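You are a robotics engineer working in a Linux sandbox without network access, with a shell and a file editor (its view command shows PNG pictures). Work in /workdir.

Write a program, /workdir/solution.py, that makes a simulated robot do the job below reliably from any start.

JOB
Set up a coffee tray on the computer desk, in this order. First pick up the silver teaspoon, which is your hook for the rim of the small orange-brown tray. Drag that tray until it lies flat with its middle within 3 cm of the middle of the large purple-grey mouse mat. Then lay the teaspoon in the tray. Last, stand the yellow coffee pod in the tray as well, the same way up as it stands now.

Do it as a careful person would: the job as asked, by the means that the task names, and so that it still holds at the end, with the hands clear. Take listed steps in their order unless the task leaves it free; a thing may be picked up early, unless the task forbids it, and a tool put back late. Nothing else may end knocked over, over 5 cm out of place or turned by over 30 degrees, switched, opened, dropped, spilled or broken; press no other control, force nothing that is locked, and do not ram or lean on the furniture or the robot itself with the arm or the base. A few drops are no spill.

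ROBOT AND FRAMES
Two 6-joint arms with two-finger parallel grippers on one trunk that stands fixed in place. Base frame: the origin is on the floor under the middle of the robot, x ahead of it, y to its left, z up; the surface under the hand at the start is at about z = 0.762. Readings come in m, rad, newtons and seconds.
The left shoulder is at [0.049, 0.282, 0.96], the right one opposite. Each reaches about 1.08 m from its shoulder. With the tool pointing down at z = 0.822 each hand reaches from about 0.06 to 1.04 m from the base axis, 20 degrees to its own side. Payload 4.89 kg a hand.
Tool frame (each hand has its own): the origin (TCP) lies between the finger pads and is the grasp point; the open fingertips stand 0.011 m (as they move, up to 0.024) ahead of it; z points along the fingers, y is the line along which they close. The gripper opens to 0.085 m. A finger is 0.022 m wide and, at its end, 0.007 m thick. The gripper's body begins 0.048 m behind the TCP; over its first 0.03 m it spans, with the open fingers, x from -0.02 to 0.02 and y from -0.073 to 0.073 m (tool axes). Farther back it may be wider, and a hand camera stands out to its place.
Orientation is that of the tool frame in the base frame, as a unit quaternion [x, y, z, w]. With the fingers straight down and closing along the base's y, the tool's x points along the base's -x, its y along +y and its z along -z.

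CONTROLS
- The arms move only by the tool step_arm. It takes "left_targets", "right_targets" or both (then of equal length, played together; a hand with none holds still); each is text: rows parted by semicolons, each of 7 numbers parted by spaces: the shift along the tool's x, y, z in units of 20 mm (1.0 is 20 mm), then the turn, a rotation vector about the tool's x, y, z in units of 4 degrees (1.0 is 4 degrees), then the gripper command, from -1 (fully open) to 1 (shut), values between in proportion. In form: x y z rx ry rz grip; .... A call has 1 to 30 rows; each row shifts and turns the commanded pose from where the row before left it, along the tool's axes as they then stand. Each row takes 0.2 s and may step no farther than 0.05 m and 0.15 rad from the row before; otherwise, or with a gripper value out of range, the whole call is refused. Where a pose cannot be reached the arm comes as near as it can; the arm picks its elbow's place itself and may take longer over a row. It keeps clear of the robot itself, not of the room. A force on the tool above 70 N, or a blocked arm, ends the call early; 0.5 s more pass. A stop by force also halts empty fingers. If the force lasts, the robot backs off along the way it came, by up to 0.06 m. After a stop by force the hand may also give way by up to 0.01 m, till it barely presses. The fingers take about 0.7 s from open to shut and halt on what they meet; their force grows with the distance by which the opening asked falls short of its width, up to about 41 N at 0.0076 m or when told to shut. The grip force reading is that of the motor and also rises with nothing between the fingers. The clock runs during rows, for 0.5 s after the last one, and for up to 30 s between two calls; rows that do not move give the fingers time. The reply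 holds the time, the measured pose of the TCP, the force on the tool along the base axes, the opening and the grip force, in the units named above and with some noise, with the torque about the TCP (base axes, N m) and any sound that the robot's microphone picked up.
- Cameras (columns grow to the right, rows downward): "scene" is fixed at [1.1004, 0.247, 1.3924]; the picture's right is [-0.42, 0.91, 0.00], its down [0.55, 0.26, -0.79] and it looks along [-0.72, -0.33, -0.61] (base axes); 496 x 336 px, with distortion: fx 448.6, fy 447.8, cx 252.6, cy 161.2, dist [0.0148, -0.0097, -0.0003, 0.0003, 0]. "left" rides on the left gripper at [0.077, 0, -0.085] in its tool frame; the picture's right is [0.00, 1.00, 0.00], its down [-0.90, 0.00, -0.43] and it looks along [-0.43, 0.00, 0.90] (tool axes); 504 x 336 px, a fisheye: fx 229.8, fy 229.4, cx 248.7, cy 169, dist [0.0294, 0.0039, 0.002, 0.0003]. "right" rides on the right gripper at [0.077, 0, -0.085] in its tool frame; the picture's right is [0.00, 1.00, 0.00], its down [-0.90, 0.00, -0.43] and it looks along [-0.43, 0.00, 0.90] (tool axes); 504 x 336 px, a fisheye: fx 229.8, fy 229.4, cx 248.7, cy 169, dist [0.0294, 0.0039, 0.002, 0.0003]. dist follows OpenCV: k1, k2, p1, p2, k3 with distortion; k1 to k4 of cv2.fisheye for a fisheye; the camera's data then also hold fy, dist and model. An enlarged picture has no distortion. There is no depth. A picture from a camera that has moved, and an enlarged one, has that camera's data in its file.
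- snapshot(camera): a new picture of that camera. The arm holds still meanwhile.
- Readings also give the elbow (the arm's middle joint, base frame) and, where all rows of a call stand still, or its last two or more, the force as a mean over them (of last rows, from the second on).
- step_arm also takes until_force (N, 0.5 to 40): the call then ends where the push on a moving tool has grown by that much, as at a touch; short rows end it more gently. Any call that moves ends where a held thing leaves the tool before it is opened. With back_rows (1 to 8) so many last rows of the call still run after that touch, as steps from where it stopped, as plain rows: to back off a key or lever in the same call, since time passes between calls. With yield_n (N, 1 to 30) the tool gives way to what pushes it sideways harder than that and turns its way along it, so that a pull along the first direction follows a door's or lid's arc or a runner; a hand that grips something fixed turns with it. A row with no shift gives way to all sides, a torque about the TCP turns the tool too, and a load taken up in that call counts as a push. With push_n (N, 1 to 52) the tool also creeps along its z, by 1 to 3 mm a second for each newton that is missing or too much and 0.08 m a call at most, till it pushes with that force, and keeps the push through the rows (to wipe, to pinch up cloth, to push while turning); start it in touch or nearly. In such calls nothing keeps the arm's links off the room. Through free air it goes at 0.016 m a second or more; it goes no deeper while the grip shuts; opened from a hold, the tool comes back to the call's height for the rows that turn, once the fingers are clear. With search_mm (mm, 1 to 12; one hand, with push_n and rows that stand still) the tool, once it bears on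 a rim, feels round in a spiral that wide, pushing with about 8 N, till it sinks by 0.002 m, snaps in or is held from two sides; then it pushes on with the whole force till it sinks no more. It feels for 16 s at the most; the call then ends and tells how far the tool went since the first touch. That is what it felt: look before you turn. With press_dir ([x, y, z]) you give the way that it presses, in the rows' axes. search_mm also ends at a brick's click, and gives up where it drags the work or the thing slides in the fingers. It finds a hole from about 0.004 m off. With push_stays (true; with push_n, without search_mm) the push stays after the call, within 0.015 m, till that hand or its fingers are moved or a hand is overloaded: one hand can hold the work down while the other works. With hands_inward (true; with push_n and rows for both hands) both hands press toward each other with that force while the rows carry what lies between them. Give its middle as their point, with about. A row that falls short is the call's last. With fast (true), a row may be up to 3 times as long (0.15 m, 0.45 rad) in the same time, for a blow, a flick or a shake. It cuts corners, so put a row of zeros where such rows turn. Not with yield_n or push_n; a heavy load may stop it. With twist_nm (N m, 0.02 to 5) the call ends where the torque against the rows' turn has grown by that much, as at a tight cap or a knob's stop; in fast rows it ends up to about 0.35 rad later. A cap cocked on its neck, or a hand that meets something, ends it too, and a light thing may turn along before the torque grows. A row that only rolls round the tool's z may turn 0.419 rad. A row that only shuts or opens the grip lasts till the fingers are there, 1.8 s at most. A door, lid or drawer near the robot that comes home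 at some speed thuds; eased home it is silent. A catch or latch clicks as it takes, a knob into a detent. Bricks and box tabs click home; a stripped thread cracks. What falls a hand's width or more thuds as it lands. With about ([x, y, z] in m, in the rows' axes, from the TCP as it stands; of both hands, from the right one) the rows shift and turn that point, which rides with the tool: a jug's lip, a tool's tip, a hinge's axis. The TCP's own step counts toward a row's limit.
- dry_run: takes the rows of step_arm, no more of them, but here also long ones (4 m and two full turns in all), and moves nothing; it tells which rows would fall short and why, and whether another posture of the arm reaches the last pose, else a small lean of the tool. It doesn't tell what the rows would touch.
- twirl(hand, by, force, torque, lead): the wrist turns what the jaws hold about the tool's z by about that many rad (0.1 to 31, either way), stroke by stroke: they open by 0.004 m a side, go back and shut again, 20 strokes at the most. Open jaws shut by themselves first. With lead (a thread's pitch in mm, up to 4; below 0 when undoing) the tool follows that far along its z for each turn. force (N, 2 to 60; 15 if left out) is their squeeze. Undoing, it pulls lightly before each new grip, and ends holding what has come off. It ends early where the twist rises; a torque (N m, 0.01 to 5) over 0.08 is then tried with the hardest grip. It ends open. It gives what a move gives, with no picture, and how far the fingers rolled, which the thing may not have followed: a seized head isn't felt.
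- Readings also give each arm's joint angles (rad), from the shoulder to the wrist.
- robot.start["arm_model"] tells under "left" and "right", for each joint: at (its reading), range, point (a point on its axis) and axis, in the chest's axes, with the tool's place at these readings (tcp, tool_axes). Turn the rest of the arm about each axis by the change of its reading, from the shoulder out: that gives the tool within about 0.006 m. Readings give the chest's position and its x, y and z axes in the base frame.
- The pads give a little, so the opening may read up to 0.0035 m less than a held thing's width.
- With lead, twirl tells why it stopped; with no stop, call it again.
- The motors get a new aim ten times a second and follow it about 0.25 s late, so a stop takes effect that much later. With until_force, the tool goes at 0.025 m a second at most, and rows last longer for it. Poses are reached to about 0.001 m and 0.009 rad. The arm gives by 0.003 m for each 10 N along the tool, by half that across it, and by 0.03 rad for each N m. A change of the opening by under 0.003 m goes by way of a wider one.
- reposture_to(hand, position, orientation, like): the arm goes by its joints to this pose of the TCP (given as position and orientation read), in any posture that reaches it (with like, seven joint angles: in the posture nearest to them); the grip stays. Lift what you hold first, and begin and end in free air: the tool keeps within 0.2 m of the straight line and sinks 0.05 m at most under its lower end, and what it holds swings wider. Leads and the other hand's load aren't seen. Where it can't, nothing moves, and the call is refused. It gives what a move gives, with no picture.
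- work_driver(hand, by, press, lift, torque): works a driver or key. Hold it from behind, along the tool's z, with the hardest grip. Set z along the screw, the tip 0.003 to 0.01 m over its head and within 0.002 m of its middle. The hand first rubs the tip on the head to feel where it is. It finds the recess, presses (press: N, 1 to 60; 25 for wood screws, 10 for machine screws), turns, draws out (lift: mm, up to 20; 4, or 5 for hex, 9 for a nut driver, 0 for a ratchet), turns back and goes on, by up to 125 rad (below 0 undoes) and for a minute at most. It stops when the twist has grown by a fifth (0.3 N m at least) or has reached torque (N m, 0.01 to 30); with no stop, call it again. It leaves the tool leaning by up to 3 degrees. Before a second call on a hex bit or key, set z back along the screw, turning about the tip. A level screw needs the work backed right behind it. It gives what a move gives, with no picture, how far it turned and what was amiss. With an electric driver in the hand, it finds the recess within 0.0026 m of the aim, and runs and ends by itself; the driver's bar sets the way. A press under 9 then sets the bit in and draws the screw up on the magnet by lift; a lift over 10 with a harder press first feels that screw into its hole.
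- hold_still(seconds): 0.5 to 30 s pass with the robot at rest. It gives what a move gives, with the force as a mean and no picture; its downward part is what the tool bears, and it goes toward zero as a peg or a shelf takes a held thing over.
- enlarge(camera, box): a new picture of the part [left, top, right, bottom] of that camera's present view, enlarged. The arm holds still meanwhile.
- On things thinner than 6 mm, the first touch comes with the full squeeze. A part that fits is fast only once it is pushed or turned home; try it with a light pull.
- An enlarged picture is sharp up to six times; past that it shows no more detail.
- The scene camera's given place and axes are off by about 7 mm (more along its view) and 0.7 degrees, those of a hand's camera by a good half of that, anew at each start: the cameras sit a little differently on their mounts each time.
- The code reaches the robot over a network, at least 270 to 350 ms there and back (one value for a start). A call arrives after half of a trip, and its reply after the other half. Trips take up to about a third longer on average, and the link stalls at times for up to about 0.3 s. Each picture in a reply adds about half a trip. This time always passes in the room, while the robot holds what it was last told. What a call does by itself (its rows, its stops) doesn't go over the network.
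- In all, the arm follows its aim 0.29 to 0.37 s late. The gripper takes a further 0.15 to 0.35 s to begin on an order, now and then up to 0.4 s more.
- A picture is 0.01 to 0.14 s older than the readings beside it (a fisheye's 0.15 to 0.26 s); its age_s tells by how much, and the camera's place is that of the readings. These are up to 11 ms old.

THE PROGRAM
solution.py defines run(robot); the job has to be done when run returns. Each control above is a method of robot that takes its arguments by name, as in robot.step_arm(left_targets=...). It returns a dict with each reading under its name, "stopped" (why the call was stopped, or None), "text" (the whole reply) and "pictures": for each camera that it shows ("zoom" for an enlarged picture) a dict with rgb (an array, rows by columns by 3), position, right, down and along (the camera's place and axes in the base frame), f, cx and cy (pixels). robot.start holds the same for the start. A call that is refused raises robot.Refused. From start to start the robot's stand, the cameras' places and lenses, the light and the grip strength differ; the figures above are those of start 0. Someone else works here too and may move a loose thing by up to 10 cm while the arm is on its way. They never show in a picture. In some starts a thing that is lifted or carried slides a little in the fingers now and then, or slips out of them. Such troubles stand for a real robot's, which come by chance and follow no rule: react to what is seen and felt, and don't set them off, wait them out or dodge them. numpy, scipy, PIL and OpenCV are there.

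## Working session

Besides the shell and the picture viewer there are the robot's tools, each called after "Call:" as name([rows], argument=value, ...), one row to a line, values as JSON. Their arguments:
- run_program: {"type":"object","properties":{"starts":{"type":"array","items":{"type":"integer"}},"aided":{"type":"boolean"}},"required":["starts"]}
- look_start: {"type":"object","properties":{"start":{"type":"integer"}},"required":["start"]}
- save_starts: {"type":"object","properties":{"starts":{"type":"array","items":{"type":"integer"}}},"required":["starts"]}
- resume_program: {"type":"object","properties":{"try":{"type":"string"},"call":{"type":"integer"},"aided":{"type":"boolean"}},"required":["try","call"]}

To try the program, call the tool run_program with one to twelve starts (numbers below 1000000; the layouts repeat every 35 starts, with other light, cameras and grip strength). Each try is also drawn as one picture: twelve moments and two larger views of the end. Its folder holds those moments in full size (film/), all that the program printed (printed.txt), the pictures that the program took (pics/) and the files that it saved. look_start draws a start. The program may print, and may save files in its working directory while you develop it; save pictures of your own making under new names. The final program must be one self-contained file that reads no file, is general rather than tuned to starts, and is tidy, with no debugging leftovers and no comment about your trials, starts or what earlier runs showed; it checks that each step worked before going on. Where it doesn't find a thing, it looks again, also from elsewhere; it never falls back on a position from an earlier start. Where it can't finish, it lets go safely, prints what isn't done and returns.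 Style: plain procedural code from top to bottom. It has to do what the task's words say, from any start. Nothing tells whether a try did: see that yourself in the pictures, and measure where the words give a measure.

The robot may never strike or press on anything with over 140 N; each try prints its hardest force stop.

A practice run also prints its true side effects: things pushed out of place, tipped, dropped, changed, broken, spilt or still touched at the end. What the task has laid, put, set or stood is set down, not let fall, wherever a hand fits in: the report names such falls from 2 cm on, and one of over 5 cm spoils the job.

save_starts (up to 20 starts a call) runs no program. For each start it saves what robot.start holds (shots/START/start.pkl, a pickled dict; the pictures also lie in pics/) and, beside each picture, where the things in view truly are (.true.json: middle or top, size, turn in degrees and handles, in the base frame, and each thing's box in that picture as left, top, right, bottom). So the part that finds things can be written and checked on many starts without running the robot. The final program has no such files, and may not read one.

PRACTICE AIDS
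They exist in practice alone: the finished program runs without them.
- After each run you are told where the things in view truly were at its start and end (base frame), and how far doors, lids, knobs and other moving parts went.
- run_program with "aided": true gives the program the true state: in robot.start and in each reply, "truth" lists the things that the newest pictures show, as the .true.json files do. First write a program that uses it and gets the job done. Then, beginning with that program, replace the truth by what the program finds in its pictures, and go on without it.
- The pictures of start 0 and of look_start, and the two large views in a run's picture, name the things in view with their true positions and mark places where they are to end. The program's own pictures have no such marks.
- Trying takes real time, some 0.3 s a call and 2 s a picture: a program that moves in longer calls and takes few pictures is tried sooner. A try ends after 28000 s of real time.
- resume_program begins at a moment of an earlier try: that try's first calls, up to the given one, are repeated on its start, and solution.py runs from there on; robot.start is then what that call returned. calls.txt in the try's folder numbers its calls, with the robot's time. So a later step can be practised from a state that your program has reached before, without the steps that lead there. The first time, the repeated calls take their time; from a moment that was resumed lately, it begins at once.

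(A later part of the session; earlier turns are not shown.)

Call:
run_program(starts=[3,4,6,7,8,10,12,15], aided=true)

```text
start 3: the program ran to its end; ended at 122 s after 54 calls; force stops 0; side effects: none; picture: runs/011_start3/film.png
truly, at the start (base frame, m): teaspoon middle [0.431, -0.134, 0.772], turned -45.0 degrees; pod tray middle [0.633, -0.18, 0.772], turned -135.0 degrees; mouse mat middle [0.593, -0.064, 0.763], turned -134.0 degrees; coffee pod middle [0.633, 0.124, 0.784], turned -135.0 degrees; desk lamp cord middle [0.437, -0.396, 0.842]; computer glass door middle [0.731, -0.394, 1.044], turned to 0.0 degrees (shut 0.0, open 100.0); desk lamp middle [0.561, -0.39, 0.995], turned -135.0 degrees; desk lamp button middle [0.552, -0.424, 0.779], slid to -0.0 (shut 0.0, open 0.003); number pad enter key middle [0.75, 0.154, 0.787], slid to -0.0 (shut 0.0, open 0.004); decimal point key middle [0.748, 0.181, 0.787], slid to -0.0 (shut 0.0, open 0.004); trinket pot lid middle [0.732, -0.293, 0.84], turned -135.0 degrees; number pad three key middle [0.762, 0.169, 0.787], slid to -0.0 (shut 0.0, open 0.004); number pad zero key middle [0.766, 0.203, 0.787], slid to -0.0 (shut 0.0, open 0.004); number pad six key middle [0.776, 0.156, 0.787], slid to -0.0 (shut 0.0, open 0.004); number pad two key middle [0.774, 0.183, 0.787], slid to -0.0 (shut 0.0, open 0.004); plus key middle [0.778, 0.129, 0.787], slid to -0.0 (shut 0.0, open 0.004)
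truly, at the end (base frame, m): teaspoon middle [0.571, -0.053, 0.776], turned 37.0 degrees; pod tray middle [0.586, -0.059, 0.772], turned -121.0 degrees; mouse mat middle [0.593, -0.064, 0.763], turned -134.0 degrees; coffee pod middle [0.573, -0.112, 0.788], turned -139.0 degrees; desk lamp cord middle [0.437, -0.396, 0.842]; corner studio speaker middle [0.467, -0.812, 1.197], turned -177.0 degrees; ballpoint pen middle [0.772, -0.21, 0.838], turned -135.0 degrees; ballpoint pen middle [0.793, -0.189, 0.838], turned -135.0 degrees; ballpoint pen middle [0.779, -0.239, 0.838], turned -135.0 degrees; ballpoint pen middle [0.8, -0.218, 0.838], turned -135.0 degrees; desk lamp middle [0.561, -0.39, 0.995], turned -135.0 degrees; ballpoint pen middle [0.822, -0.196, 0.838], turned -135.0 degrees; trinket pot lid middle [0.732, -0.293, 0.84], turned -135.0 degrees; ballpoint pen middle [0.808, -0.247, 0.838], turned -135.0 degrees; computer glass door middle [0.731, -0.394, 1.044], turned to 0.0 degrees (shut 0.0, open 100.0); ballpoint pen middle [0.829, -0.225, 0.838], turned -135.0 degrees
truly, parts that move: computer glass door turns from 0 (shut) to 100 (open) degrees: 0 at the start, 0 to 0 on the way, 0 at the end; desk lamp button slides from 0 (shut) to 3 (open) mm: -0 at the start, -0 to -0 on the way, -0 at the end; number pad enter key slides from 0 (shut) to 4 (open) mm: -0 at the start, -0 to -0 on the way, -0 at the end; decimal point key slides from 0 (shut) to 4 (open) mm: -0 at the start, -0 to -0 on the way, -0 at the end; number pad three key slides from 0 (shut) to 4 (open) mm: -0 at the start, -0 to -0 on the way, -0 at the end; number pad zero key slides from 0 (shut) to 4 (open) mm: -0 at the start, -0 to -0 on the way, -0 at the end; number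 pad six key slides from 0 (shut) to 4 (open) mm: -0 at the start, -0 to -0 on the way, -0 at the end; number pad two key slides from 0 (shut) to 4 (open) mm: -0 at the start, -0 to -0 on the way, -0 at the end
The coffee tray is set up.

start 4: the program ran to its end; ended at 146 s after 70 calls; force stops 0; side effects: none; picture: runs/011_start4/film.png
truly, at the start (base frame, m): teaspoon middle [0.35, 0.21, 0.772], turned 0.0 degrees; pod tray middle [0.525, 0.32, 0.772], turned -90.0 degrees; mouse mat middle [0.415, 0.374, 0.763], turned -89.0 degrees; coffee pod middle [0.31, 0.535, 0.784], turned -90.0 degrees; desk lamp cord middle [0.539, 0.029, 0.842]; desk lamp middle [0.623, 0.121, 0.995], turned -90.0 degrees; number pad enter key middle [0.371, 0.639, 0.787], slid to -0.0 (shut 0.0, open 0.004); desk lamp button middle [0.64, 0.09, 0.779], slid to -0.0 (shut 0.0, open 0.003); plus key middle [0.409, 0.642, 0.787], slid to -0.0 (shut 0.0, open 0.004); decimal point key middle [0.351, 0.657, 0.787], slid to -0.0 (shut 0.0, open 0.004); number pad three key middle [0.37, 0.658, 0.787], slid to -0.0 (shut 0.0, open 0.004); number pad six key middle [0.389, 0.659, 0.787], slid to -0.0 (shut 0.0, open 0.004); subtract key middle [0.428, 0.643, 0.787], slid to -0.0 (shut 0.0, open 0.004); number pad nine key middle [0.408, 0.661, 0.787], slid to -0.0 (shut 0.0, open 0.004); number pad two key middle [0.368, 0.677, 0.787], slid to -0.0 (shut 0.0, open 0.004); number pad five key middle [0.387, 0.678, 0.787], slid to -0.0 (shut 0.0, open 0.004)
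truly, at the end (base frame, m): teaspoon middle [0.386, 0.367, 0.776], turned 89.0 degrees; pod tray middle [0.41, 0.367, 0.772], turned -92.0 degrees; mouse mat middle [0.415, 0.374, 0.763], turned -89.0 degrees; coffee pod middle [0.433, 0.354, 0.788], turned -89.0 degrees; ballpoint pen middle [0.644, 0.397, 0.838], turned -90.0 degrees; ballpoint pen middle [0.644, 0.427, 0.838], turned -90.0 degrees; ballpoint pen middle [0.67, 0.381, 0.838], turned -90.0 degrees; ballpoint pen middle [0.67, 0.412, 0.838], turned -90.0 degrees; ballpoint pen middle [0.67, 0.442, 0.838], turned -90.0 degrees; number pad enter key middle [0.371, 0.639, 0.787], slid to -0.0 (shut 0.0, open 0.004); trinket pot lid middle [0.675, 0.31, 0.84], turned -90.0 degrees; plus key middle [0.409, 0.642, 0.787], slid to -0.0 (shut 0.0, open 0.004); subtract key middle [0.428, 0.643, 0.787], slid to -0.0 (shut 0.0, open 0.004); ballpoint pen middle [0.696, 0.397, 0.838], turned -90.0 degrees; ballpoint pen middle [0.696, 0.427, 0.838], turned -90.0 degrees; pen cup middle [0.67, 0.412, 0.812], turned -90.0 degrees
truly, parts that move: number pad enter key slides from 0 (shut) to 4 (open) mm: -0 at the start, -0 to -0 on the way, -0 at the end; desk lamp button slides from 0 (shut) to 3 (open) mm: -0 at the start, -0 to -0 on the way, -0 at the end; plus key slides from 0 (shut) to 4 (open) mm: -0 at the start, -0 to -0 on the way, -0 at the end; decimal point key slides from 0 (shut) to 4 (open) mm: -0 at the start, -0 to -0 on the way, -0 at the end; number pad three key slides from 0 (shut) to 4 (open) mm: -0 at the start, -0 to -0 on the way, -0 at the end; number pad six key slides from 0 (shut) to 4 (open) mm: -0 at the start, -0 to -0 on the way, -0 at the end; subtract key slides from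 0 (shut) to 4 (open) mm: -0 at the start, -0 to -0 on the way, -0 at the end; number pad nine key slides from 0 (shut) to 4 (open) mm: -0 at the start, -0 to -0 on the way, -0 at the end
The coffee tray is set up.

start 6: the program ran to its end; ended at 127 s after 54 calls; force stops 0; side effects: none; picture: runs/011_start6/film.png
truly, at the start (base frame, m): teaspoon middle [0.431, -0.134, 0.772], turned -45.0 degrees; pod tray middle [0.633, -0.18, 0.772], turned -135.0 degrees; mouse mat middle [0.593, -0.064, 0.763], turned -134.0 degrees; coffee pod middle [0.633, 0.124, 0.784], turned -135.0 degrees; desk lamp cord middle [0.437, -0.396, 0.842]; computer glass door middle [0.731, -0.394, 1.044], turned to 0.0 degrees (shut 0.0, open 100.0); desk lamp middle [0.561, -0.39, 0.995], turned -135.0 degrees; decimal point key middle [0.748, 0.181, 0.787], slid to -0.0 (shut 0.0, open 0.004); number pad zero key middle [0.766, 0.203, 0.787], slid to -0.0 (shut 0.0, open 0.004); number pad enter key middle [0.75, 0.154, 0.787], slid to -0.0 (shut 0.0, open 0.004); number pad three key middle [0.762, 0.169, 0.787], slid to -0.0 (shut 0.0, open 0.004); number pad two key middle [0.774, 0.183, 0.787], slid to -0.0 (shut 0.0, open 0.004); right arrow key middle [0.788, 0.228, 0.787], slid to -0.0 (shut 0.0, open 0.004); number pad one key middle [0.787, 0.197, 0.787], slid to -0.0 (shut 0.0, open 0.004); desk lamp button middle [0.552, -0.424, 0.779], slid to -0.0 (shut 0.0, open 0.003); number pad six key middle [0.776, 0.156, 0.787], slid to -0.0 (shut 0.0, open 0.004)
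truly, at the end (base frame, m): teaspoon middle [0.581, -0.044, 0.776], turned 48.0 degrees; pod tray middle [0.593, -0.06, 0.772], turned -132.0 degrees; mouse mat middle [0.593, -0.064, 0.763], turned -134.0 degrees; coffee pod middle [0.613, -0.075, 0.788], turned -135.0 degrees; desk lamp cord middle [0.437, -0.396, 0.842]; corner studio speaker middle [0.467, -0.812, 1.197], turned -177.0 degrees; ballpoint pen middle [0.772, -0.21, 0.838], turned -135.0 degrees; ballpoint pen middle [0.793, -0.189, 0.838], turned -135.0 degrees; ballpoint pen middle [0.779, -0.239, 0.838], turned -135.0 degrees; ballpoint pen middle [0.8, -0.218, 0.838], turned -135.0 degrees; desk lamp middle [0.561, -0.39, 0.995], turned -135.0 degrees; ballpoint pen middle [0.822, -0.196, 0.838], turned -135.0 degrees; trinket pot lid middle [0.732, -0.293, 0.84], turned -135.0 degrees; ballpoint pen middle [0.808, -0.247, 0.838], turned -135.0 degrees; computer glass door middle [0.731, -0.394, 1.044], turned to 0.0 degrees (shut 0.0, open 100.0); ballpoint pen middle [0.829, -0.225, 0.838], turned -135.0 degrees
truly, parts that move: computer glass door turns from 0 (shut) to 100 (open) degrees: 0 at the start, 0 to 0 on the way, 0 at the end; decimal point key slides from 0 (shut) to 4 (open) mm: -0 at the start, -0 to -0 on the way, -0 at the end; number pad zero key slides from 0 (shut) to 4 (open) mm: -0 at the start, -0 to -0 on the way, -0 at the end; number pad enter key slides from 0 (shut) to 4 (open) mm: -0 at the start, -0 to -0 on the way, -0 at the end; number pad three key slides from 0 (shut) to 4 (open) mm: -0 at the start, -0 to -0 on the way, -0 at the end; number pad two key slides from 0 (shut) to 4 (open) mm: -0 at the start, -0 to -0 on the way, -0 at the end; right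 arrow key slides from 0 (shut) to 4 (open) mm: -0 at the start, -0 to -0 on the way, -0 at the end; number pad one key slides from 0 (shut) to 4 (open) mm: -0 at the start, -0 to -0 on the way, -0 at the end
The coffee tray is set up.

start 7: the program ran to its end; ended at 141 s after 64 calls; force stops 0; side effects: none; picture: runs/011_start7/film.png
truly, at the start (base frame, m): teaspoon middle [0.35, 0.21, 0.772], turned 0.0 degrees; pod tray middle [0.525, 0.32, 0.772], turned -90.0 degrees; mouse mat middle [0.415, 0.374, 0.763], turned -89.0 degrees; coffee pod middle [0.31, 0.535, 0.784], turned -90.0 degrees; desk lamp cord middle [0.539, 0.029, 0.842]; plus key middle [0.409, 0.642, 0.787], slid to -0.0 (shut 0.0, open 0.004); number pad enter key middle [0.371, 0.639, 0.787], slid to -0.0 (shut 0.0, open 0.004); subtract key middle [0.428, 0.643, 0.787], slid to -0.0 (shut 0.0, open 0.004); number pad six key middle [0.389, 0.659, 0.787], slid to -0.0 (shut 0.0, open 0.004); number pad nine key middle [0.408, 0.661, 0.787], slid to -0.0 (shut 0.0, open 0.004); number pad three key middle [0.37, 0.658, 0.787], slid to -0.0 (shut 0.0, open 0.004); multiply key middle [0.427, 0.662, 0.787], slid to -0.0 (shut 0.0, open 0.004); decimal point key middle [0.351, 0.657, 0.787], slid to -0.0 (shut 0.0, open 0.004); number pad five key middle [0.387, 0.678, 0.787], slid to -0.0 (shut 0.0, open 0.004); number pad eight key middle [0.406, 0.68, 0.787], slid to -0.0 (shut 0.0, open 0.004); number pad two key middle [0.368, 0.677, 0.787], slid to -0.0 (shut 0.0, open 0.004)
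truly, at the end (base frame, m): teaspoon middle [0.401, 0.37, 0.776], turned 67.0 degrees; pod tray middle [0.411, 0.373, 0.772], turned -90.0 degrees; mouse mat middle [0.415, 0.374, 0.763], turned -89.0 degrees; coffee pod middle [0.425, 0.315, 0.788], turned -90.0 degrees; ballpoint pen middle [0.644, 0.397, 0.838], turned -90.0 degrees; ballpoint pen middle [0.644, 0.427, 0.838], turned -90.0 degrees; ballpoint pen middle [0.67, 0.381, 0.838], turned -90.0 degrees; ballpoint pen middle [0.67, 0.412, 0.838], turned -90.0 degrees; ballpoint pen middle [0.67, 0.442, 0.838], turned -90.0 degrees; trinket pot lid middle [0.675, 0.31, 0.84], turned -90.0 degrees; ballpoint pen middle [0.696, 0.397, 0.838], turned -90.0 degrees; computer glass door middle [0.745, 0.238, 1.044], turned to 0.0 degrees (shut 0.0, open 100.0); ballpoint pen middle [0.696, 0.427, 0.838], turned -90.0 degrees; number pad enter key middle [0.371, 0.639, 0.787], slid to -0.0 (shut 0.0, open 0.004); pen cup middle [0.67, 0.412, 0.812], turned -90.0 degrees; plus key middle [0.409, 0.642, 0.787], slid to -0.0 (shut 0.0, open 0.004)
truly, parts that move: plus key slides from 0 (shut) to 4 (open) mm: -0 at the start, -0 to -0 on the way, -0 at the end; number pad enter key slides from 0 (shut) to 4 (open) mm: -0 at the start, -0 to -0 on the way, -0 at the end; subtract key slides from 0 (shut) to 4 (open) mm: -0 at the start, -0 to -0 on the way, -0 at the end; number pad six key slides from 0 (shut) to 4 (open) mm: -0 at the start, -0 to -0 on the way, -0 at the end; number pad nine key slides from 0 (shut) to 4 (open) mm: -0 at the start, -0 to -0 on the way, -0 at the end; number pad three key slides from 0 (shut) to 4 (open) mm: -0 at the start, -0 to -0 on the way, -0 at the end; multiply key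 slides from 0 (shut) to 4 (open) mm: -0 at the start, -0 to -0 on the way, -0 at the end; decimal point key slides from 0 (shut) to 4 (open) mm: -0 at the start, -0 to -0 on the way, -0 at the end
The coffee tray is set up.

start 8: the program ran to its end; ended at 123 s after 54 calls; force stops 0; side effects: none; picture: runs/011_start8/film.png
truly, at the start (base frame, m): teaspoon middle [0.431, -0.064, 0.772], turned -45.0 degrees; pod tray middle [0.633, -0.109, 0.772], turned -135.0 degrees; mouse mat middle [0.593, 0.007, 0.763], turned -134.0 degrees; coffee pod middle [0.633, 0.195, 0.784], turned -135.0 degrees; desk lamp cord middle [0.437, -0.325, 0.842]; desk lamp middle [0.561, -0.319, 0.995], turned -135.0 degrees; computer glass door middle [0.731, -0.323, 1.044], turned to 0.0 degrees (shut 0.0, open 100.0); desk lamp button middle [0.552, -0.353, 0.779], slid to -0.0 (shut 0.0, open 0.003); decimal point key middle [0.748, 0.252, 0.787], slid to -0.0 (shut 0.0, open 0.004); number pad enter key middle [0.75, 0.225, 0.787], slid to -0.0 (shut 0.0, open 0.004); number pad three key middle [0.762, 0.239, 0.787], slid to -0.0 (shut 0.0, open 0.004); number pad zero key middle [0.766, 0.273, 0.787], slid to -0.0 (shut 0.0, open 0.004); number pad two key middle [0.774, 0.254, 0.787], slid to -0.0 (shut 0.0, open 0.004); number pad six key middle [0.776, 0.227, 0.787], slid to -0.0 (shut 0.0, open 0.004); plus key middle [0.778, 0.2, 0.787], slid to -0.0 (shut 0.0, open 0.004); number pad five key middle [0.789, 0.241, 0.787], slid to -0.0 (shut 0.0, open 0.004)
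truly, at the end (base frame, m): teaspoon middle [0.577, 0.013, 0.776], turned 28.0 degrees; pod tray middle [0.588, 0.009, 0.772], turned -127.0 degrees; mouse mat middle [0.593, 0.007, 0.763], turned -134.0 degrees; coffee pod middle [0.567, -0.049, 0.788], turned -136.0 degrees; corner studio speaker middle [0.467, -0.741, 1.197], turned -177.0 degrees; ballpoint pen middle [0.772, -0.139, 0.838], turned -135.0 degrees; ballpoint pen middle [0.793, -0.118, 0.838], turned -135.0 degrees; desk lamp cord middle [0.437, -0.325, 0.842]; ballpoint pen middle [0.779, -0.168, 0.838], turned -135.0 degrees; ballpoint pen middle [0.8, -0.147, 0.838], turned -135.0 degrees; ballpoint pen middle [0.822, -0.125, 0.838], turned -135.0 degrees; trinket pot lid middle [0.732, -0.223, 0.84], turned -135.0 degrees; computer glass door middle [0.731, -0.323, 1.044], turned to 0.0 degrees (shut 0.0, open 100.0); ballpoint pen middle [0.808, -0.176, 0.838], turned -135.0 degrees; desk lamp middle [0.561, -0.319, 0.995], turned -135.0 degrees; ballpoint pen middle [0.829, -0.155, 0.838], turned -135.0 degrees
truly, parts that move: computer glass door turns from 0 (shut) to 100 (open) degrees: 0 at the start, 0 to 0 on the way, 0 at the end; desk lamp button slides from 0 (shut) to 3 (open) mm: -0 at the start, -0 to -0 on the way, -0 at the end; decimal point key slides from 0 (shut) to 4 (open) mm: -0 at the start, -0 to -0 on the way, -0 at the end; number pad enter key slides from 0 (shut) to 4 (open) mm: -0 at the start, -0 to -0 on the way, -0 at the end; number pad three key slides from 0 (shut) to 4 (open) mm: -0 at the start, -0 to -0 on the way, -0 at the end; number pad zero key slides from 0 (shut) to 4 (open) mm: -0 at the start, -0 to -0 on the way, -0 at the end; number pad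 two key slides from 0 (shut) to 4 (open) mm: -0 at the start, -0 to -0 on the way, -0 at the end; number pad six key slides from 0 (shut) to 4 (open) mm: -0 at the start, -0 to -0 on the way, -0 at the end
The coffee tray is set up.

start 10: the program ran to its end; ended at 172 s after 83 calls; force stops 0; side effects: none; picture: runs/011_start10/film.png
truly, at the start (base frame, m): teaspoon middle [0.35, 0.21, 0.772], turned 0.0 degrees; pod tray middle [0.525, 0.32, 0.772], turned -90.0 degrees; mouse mat middle [0.415, 0.374, 0.763], turned -89.0 degrees; coffee pod middle [0.31, 0.535, 0.784], turned -90.0 degrees; desk lamp cord middle [0.539, 0.029, 0.842]; desk lamp middle [0.623, 0.121, 0.995], turned -90.0 degrees; wide monitor power button middle [0.739, 0.565, 1.057], slid to -0.0 (shut 0.0, open 0.003); desk lamp button middle [0.64, 0.09, 0.779], slid to -0.0 (shut 0.0, open 0.003); computer glass door middle [0.745, 0.238, 1.044], turned to 0.0 degrees (shut 0.0, open 100.0); subtract key middle [0.428, 0.643, 0.787], slid to -0.0 (shut 0.0, open 0.004); ballpoint pen middle [0.644, 0.427, 0.838], turned -90.0 degrees; plus key middle [0.409, 0.642, 0.787], slid to -0.0 (shut 0.0, open 0.004); multiply key middle [0.427, 0.662, 0.787], slid to -0.0 (shut 0.0, open 0.004); highest c synthesizer key middle [0.591, 0.63, 0.794], turned to -0.0 degrees (shut 0.0, open 4.0); number pad nine key middle [0.408, 0.661, 0.787], slid to -0.0 (shut 0.0, open 0.004); number pad enter key middle [0.371, 0.639, 0.787], slid to -0.0 (shut 0.0, open 0.004)
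truly, at the end (base frame, m): teaspoon middle [0.393, 0.375, 0.776], turned 91.0 degrees; pod tray middle [0.413, 0.376, 0.772], turned -86.0 degrees; mouse mat middle [0.415, 0.374, 0.763], turned -89.0 degrees; coffee pod middle [0.436, 0.323, 0.788], turned -89.0 degrees; ballpoint pen middle [0.644, 0.397, 0.838], turned -90.0 degrees; ballpoint pen middle [0.644, 0.427, 0.838], turned -90.0 degrees; ballpoint pen middle [0.67, 0.381, 0.838], turned -90.0 degrees; trinket pot lid middle [0.675, 0.31, 0.84], turned -90.0 degrees; ballpoint pen middle [0.67, 0.412, 0.838], turned -90.0 degrees; ballpoint pen middle [0.67, 0.442, 0.838], turned -90.0 degrees; ballpoint pen middle [0.696, 0.397, 0.838], turned -90.0 degrees; pen cup middle [0.67, 0.412, 0.812], turned -90.0 degrees; trinket pot middle [0.675, 0.31, 0.791], turned -90.0 degrees; ballpoint pen middle [0.696, 0.427, 0.838], turned -90.0 degrees; computer glass door middle [0.745, 0.238, 1.044], turned to 0.0 degrees (shut 0.0, open 100.0); desk lamp cord middle [0.539, 0.029, 0.842]
truly, parts that move: wide monitor power button slides from 0 (shut) to 3 (open) mm: -0 at the start, -0 to -0 on the way, -0 at the end; desk lamp button slides from 0 (shut) to 3 (open) mm: -0 at the start, -0 to -0 on the way, -0 at the end; computer glass door turns from 0 (shut) to 100 (open) degrees: 0 at the start, 0 to 0 on the way, 0 at the end; subtract key slides from 0 (shut) to 4 (open) mm: -0 at the start, -0 to -0 on the way, -0 at the end; plus key slides from 0 (shut) to 4 (open) mm: -0 at the start, -0 to -0 on the way, -0 at the end; multiply key slides from 0 (shut) to 4 (open) mm: -0 at the start, -0 to -0 on the way, -0 at the end; highest c synthesizer key turns from 0 (shut) to 4 (open) degrees: -0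 at the start, -0 to -0 on the way, -0 at the end; number pad nine key slides from 0 (shut) to 4 (open) mm: -0 at the start, -0 to -0 on the way, -0 at the end
The coffee tray is set up.

start 12: the program ran to its end; ended at 156 s after 73 calls; force stops 0; side effects: none; picture: runs/011_start12/film.png
truly, at the start (base frame, m): teaspoon middle [0.35, 0.21, 0.772], turned 0.0 degrees; pod tray middle [0.525, 0.32, 0.772], turned -90.0 degrees; mouse mat middle [0.415, 0.374, 0.763], turned -89.0 degrees; coffee pod middle [0.31, 0.535, 0.784], turned -90.0 degrees; desk lamp cord middle [0.539, 0.029, 0.842]; desk lamp middle [0.623, 0.121, 0.995], turned -90.0 degrees; desk lamp button middle [0.64, 0.09, 0.779], slid to -0.0 (shut 0.0, open 0.003); number pad enter key middle [0.371, 0.639, 0.787], slid to -0.0 (shut 0.0, open 0.004); plus key middle [0.409, 0.642, 0.787], slid to -0.0 (shut 0.0, open 0.004); subtract key middle [0.428, 0.643, 0.787], slid to -0.0 (shut 0.0, open 0.004); number pad three key middle [0.37, 0.658, 0.787], slid to -0.0 (shut 0.0, open 0.004); number pad six key middle [0.389, 0.659, 0.787], slid to -0.0 (shut 0.0, open 0.004); decimal point key middle [0.351, 0.657, 0.787], slid to -0.0 (shut 0.0, open 0.004); number pad nine key middle [0.408, 0.661, 0.787], slid to -0.0 (shut 0.0, open 0.004); multiply key middle [0.427, 0.662, 0.787], slid to -0.0 (shut 0.0, open 0.004); computer glass door middle [0.745, 0.238, 1.044], turned to 0.0 degrees (shut 0.0, open 100.0)
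truly, at the end (base frame, m): teaspoon middle [0.397, 0.369, 0.776], turned 90.0 degrees; pod tray middle [0.414, 0.373, 0.772], turned -90.0 degrees; mouse mat middle [0.415, 0.374, 0.763], turned -89.0 degrees; coffee pod middle [0.437, 0.367, 0.788], turned -90.0 degrees; ballpoint pen middle [0.644, 0.397, 0.838], turned -90.0 degrees; ballpoint pen middle [0.644, 0.427, 0.838], turned -90.0 degrees; ballpoint pen middle [0.67, 0.381, 0.838], turned -90.0 degrees; ballpoint pen middle [0.67, 0.412, 0.838], turned -90.0 degrees; ballpoint pen middle [0.67, 0.442, 0.838], turned -90.0 degrees; trinket pot lid middle [0.675, 0.31, 0.84], turned -90.0 degrees; computer glass door middle [0.745, 0.238, 1.044], turned to 0.0 degrees (shut 0.0, open 100.0); ballpoint pen middle [0.696, 0.397, 0.838], turned -90.0 degrees; ballpoint pen middle [0.696, 0.427, 0.838], turned -90.0 degrees; pen cup middle [0.67, 0.412, 0.812], turned -90.0 degrees; number pad enter key middle [0.371, 0.639, 0.787], slid to -0.0 (shut 0.0, open 0.004); plus key middle [0.409, 0.642, 0.787], slid to -0.0 (shut 0.0, open 0.004)
truly, parts that move: desk lamp button slides from 0 (shut) to 3 (open) mm: -0 at the start, -0 to -0 on the way, -0 at the end; number pad enter key slides from 0 (shut) to 4 (open) mm: -0 at the start, -0 to -0 on the way, -0 at the end; plus key slides from 0 (shut) to 4 (open) mm: -0 at the start, -0 to -0 on the way, -0 at the end; subtract key slides from 0 (shut) to 4 (open) mm: -0 at the start, -0 to -0 on the way, -0 at the end; number pad three key slides from 0 (shut) to 4 (open) mm: -0 at the start, -0 to -0 on the way, -0 at the end; number pad six key slides from 0 (shut) to 4 (open) mm: -0 at the start, -0 to -0 on the way, -0 at the end; decimal point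 key slides from 0 (shut) to 4 (open) mm: -0 at the start, -0 to -0 on the way, -0 at the end; number pad nine key slides from 0 (shut) to 4 (open) mm: -0 at the start, -0 to -0 on the way, -0 at the end
The coffee tray is set up.

start 15: the program ran to its end; ended at 240 s after 115 calls; force stops 0; side effects: none; picture: runs/011_start15/film.png
truly, at the start (base frame, m): teaspoon middle [0.431, -0.064, 0.772], turned -45.0 degrees; pod tray middle [0.633, -0.109, 0.772], turned -135.0 degrees; mouse mat middle [0.593, 0.007, 0.763], turned -134.0 degrees; coffee pod middle [0.633, 0.195, 0.784], turned -135.0 degrees; decimal point key middle [0.748, 0.252, 0.787], slid to -0.0 (shut 0.0, open 0.004); number pad zero key middle [0.766, 0.273, 0.787], slid to -0.0 (shut 0.0, open 0.004); number pad enter key middle [0.75, 0.225, 0.787], slid to -0.0 (shut 0.0, open 0.004); number pad three key middle [0.762, 0.239, 0.787], slid to -0.0 (shut 0.0, open 0.004); number pad two key middle [0.774, 0.254, 0.787], slid to -0.0 (shut 0.0, open 0.004); right arrow key middle [0.788, 0.298, 0.787], slid to -0.0 (shut 0.0, open 0.004); number pad one key middle [0.787, 0.268, 0.787], slid to -0.0 (shut 0.0, open 0.004); number pad six key middle [0.776, 0.227, 0.787], slid to -0.0 (shut 0.0, open 0.004); down arrow key middle [0.801, 0.313, 0.787], slid to -0.0 (shut 0.0, open 0.004); number pad five key middle [0.789, 0.241, 0.787], slid to -0.0 (shut 0.0, open 0.004); number pad four key middle [0.801, 0.256, 0.787], slid to -0.0 (shut 0.0, open 0.004); left arrow key middle [0.813, 0.327, 0.787], slid to -0.0 (shut 0.0, open 0.004)
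truly, at the end (base frame, m): teaspoon middle [0.561, 0.018, 0.776], turned -142.0 degrees; pod tray middle [0.575, -0.002, 0.772], turned -142.0 degrees; mouse mat middle [0.593, 0.007, 0.763], turned -134.0 degrees; coffee pod middle [0.583, -0.02, 0.788], turned -136.0 degrees; corner studio speaker middle [0.467, -0.741, 1.197], turned -177.0 degrees; ballpoint pen middle [0.772, -0.139, 0.838], turned -135.0 degrees; ballpoint pen middle [0.793, -0.118, 0.838], turned -135.0 degrees; desk lamp cord middle [0.437, -0.325, 0.842]; ballpoint pen middle [0.779, -0.168, 0.838], turned -135.0 degrees; ballpoint pen middle [0.8, -0.147, 0.838], turned -135.0 degrees; ballpoint pen middle [0.822, -0.125, 0.838], turned -135.0 degrees; trinket pot lid middle [0.732, -0.223, 0.84], turned -135.0 degrees; desk lamp middle [0.561, -0.319, 0.995], turned -135.0 degrees; ballpoint pen middle [0.808, -0.176, 0.838], turned -135.0 degrees; computer glass door middle [0.731, -0.323, 1.044], turned to 0.0 degrees (shut 0.0, open 100.0); ballpoint pen middle [0.829, -0.155, 0.838], turned -135.0 degrees
truly, parts that move: decimal point key slides from 0 (shut) to 4 (open) mm: -0 at the start, -0 to -0 on the way, -0 at the end; number pad zero key slides from 0 (shut) to 4 (open) mm: -0 at the start, -0 to -0 on the way, -0 at the end; number pad enter key slides from 0 (shut) to 4 (open) mm: -0 at the start, -0 to -0 on the way, -0 at the end; number pad three key slides from 0 (shut) to 4 (open) mm: -0 at the start, -0 to -0 on the way, -0 at the end; number pad two key slides from 0 (shut) to 4 (open) mm: -0 at the start, -0 to -0 on the way, -0 at the end; right arrow key slides from 0 (shut) to 4 (open) mm: -0 at the start, -0 to -0 on the way, -0 at the end; number pad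 one key slides from 0 (shut) to 4 (open) mm: -0 at the start, -0 to -0 on the way, -0 at the end; number pad six key slides from 0 (shut) to 4 (open) mm: -0 at the start, -0 to -0 on the way, -0 at the end
The coffee tray is set up.
```

```bash
cd /workdir; python dev/summ.py 011
```

```text
011_start3 S grip P flip@pull_tray P S pod S 
      off 9mm turn 13 spoon tilt 5 pod z 0.788 tilt 0 | mat 3@d-1/1.04 tray 8@d07/0.61 spoon 5@d00/0.25 pod 7@d12/0.38
011_start4 S grip SLIP@take_spoon grip no-tray(d05 0.52) P P S pod S 
      off 9mm turn -3 spoon tilt 5 pod z 0.788 tilt 0 | mat 6@d00/0.81 tray 11@d00/0.81 spoon 9@d16/0.26 pod 9@d16/0.54
011_start6 S grip P P S pod S 
      off 4mm turn 2 spoon tilt 0 pod z 0.788 tilt 0 | mat 3@d00/0.89 tray 4@d08/0.61 spoon 9@d00/0.36 pod 9@d00/0.46
011_start7 S no-spoon(d02 0.01) grip P P flip@pull_tray S pod S 
      off 4mm turn -1 spoon tilt 18 pod z 0.788 tilt 0 | mat 7@d00/1.23 tray 6@d00/0.60 spoon 10@d00/0.27 pod 7@d00/0.37
011_start8 S grip P flip@pull_tray P S pod S 
      off 5mm turn 7 spoon tilt 18 pod z 0.788 tilt 0 | mat 7@d-1/1.34 tray 5@d07/0.71 spoon 12@d00/0.34 pod 9@d00/0.33
011_start10 S no-spoon(d02 0.01) grip P P S pod no-tray(d16 0.54) S pod S no-pod(d22 0.15) S 
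      off 3mm turn 3 spoon tilt 13 pod z 0.788 tilt 0 | mat 3@d00/1.47 tray 8@d20/0.56 spoon 8@d03/0.27 pod 5@d21/0.30
011_start12 S grip no-tray(d03 0.52) P P SLIP@lay_spoon S grip S pod S 
      off 1mm turn -1 spoon tilt 5 pod z 0.788 tilt 0 | mat 19@d-1/0.87 tray 6@d05/0.85 spoon 9@d00/0.27 pod 6@d00/0.66
011_start15 S grip P P no-tray(d10 0.37) P no-tray(d12 0.35) P no-tray(d15 0.55) S pod no-tray(d19 0.40) S pod no-tray(d23 0.55) S pod no-tray(d27 0.46) S pod S 
      off 20mm turn -8 spoon tilt 5 pod z 0.788 tilt 0 | mat 16@d-1/0.69 tray 15@d09/0.57 spoon 14@d00/0.32 pod 11@d22/0.45
```

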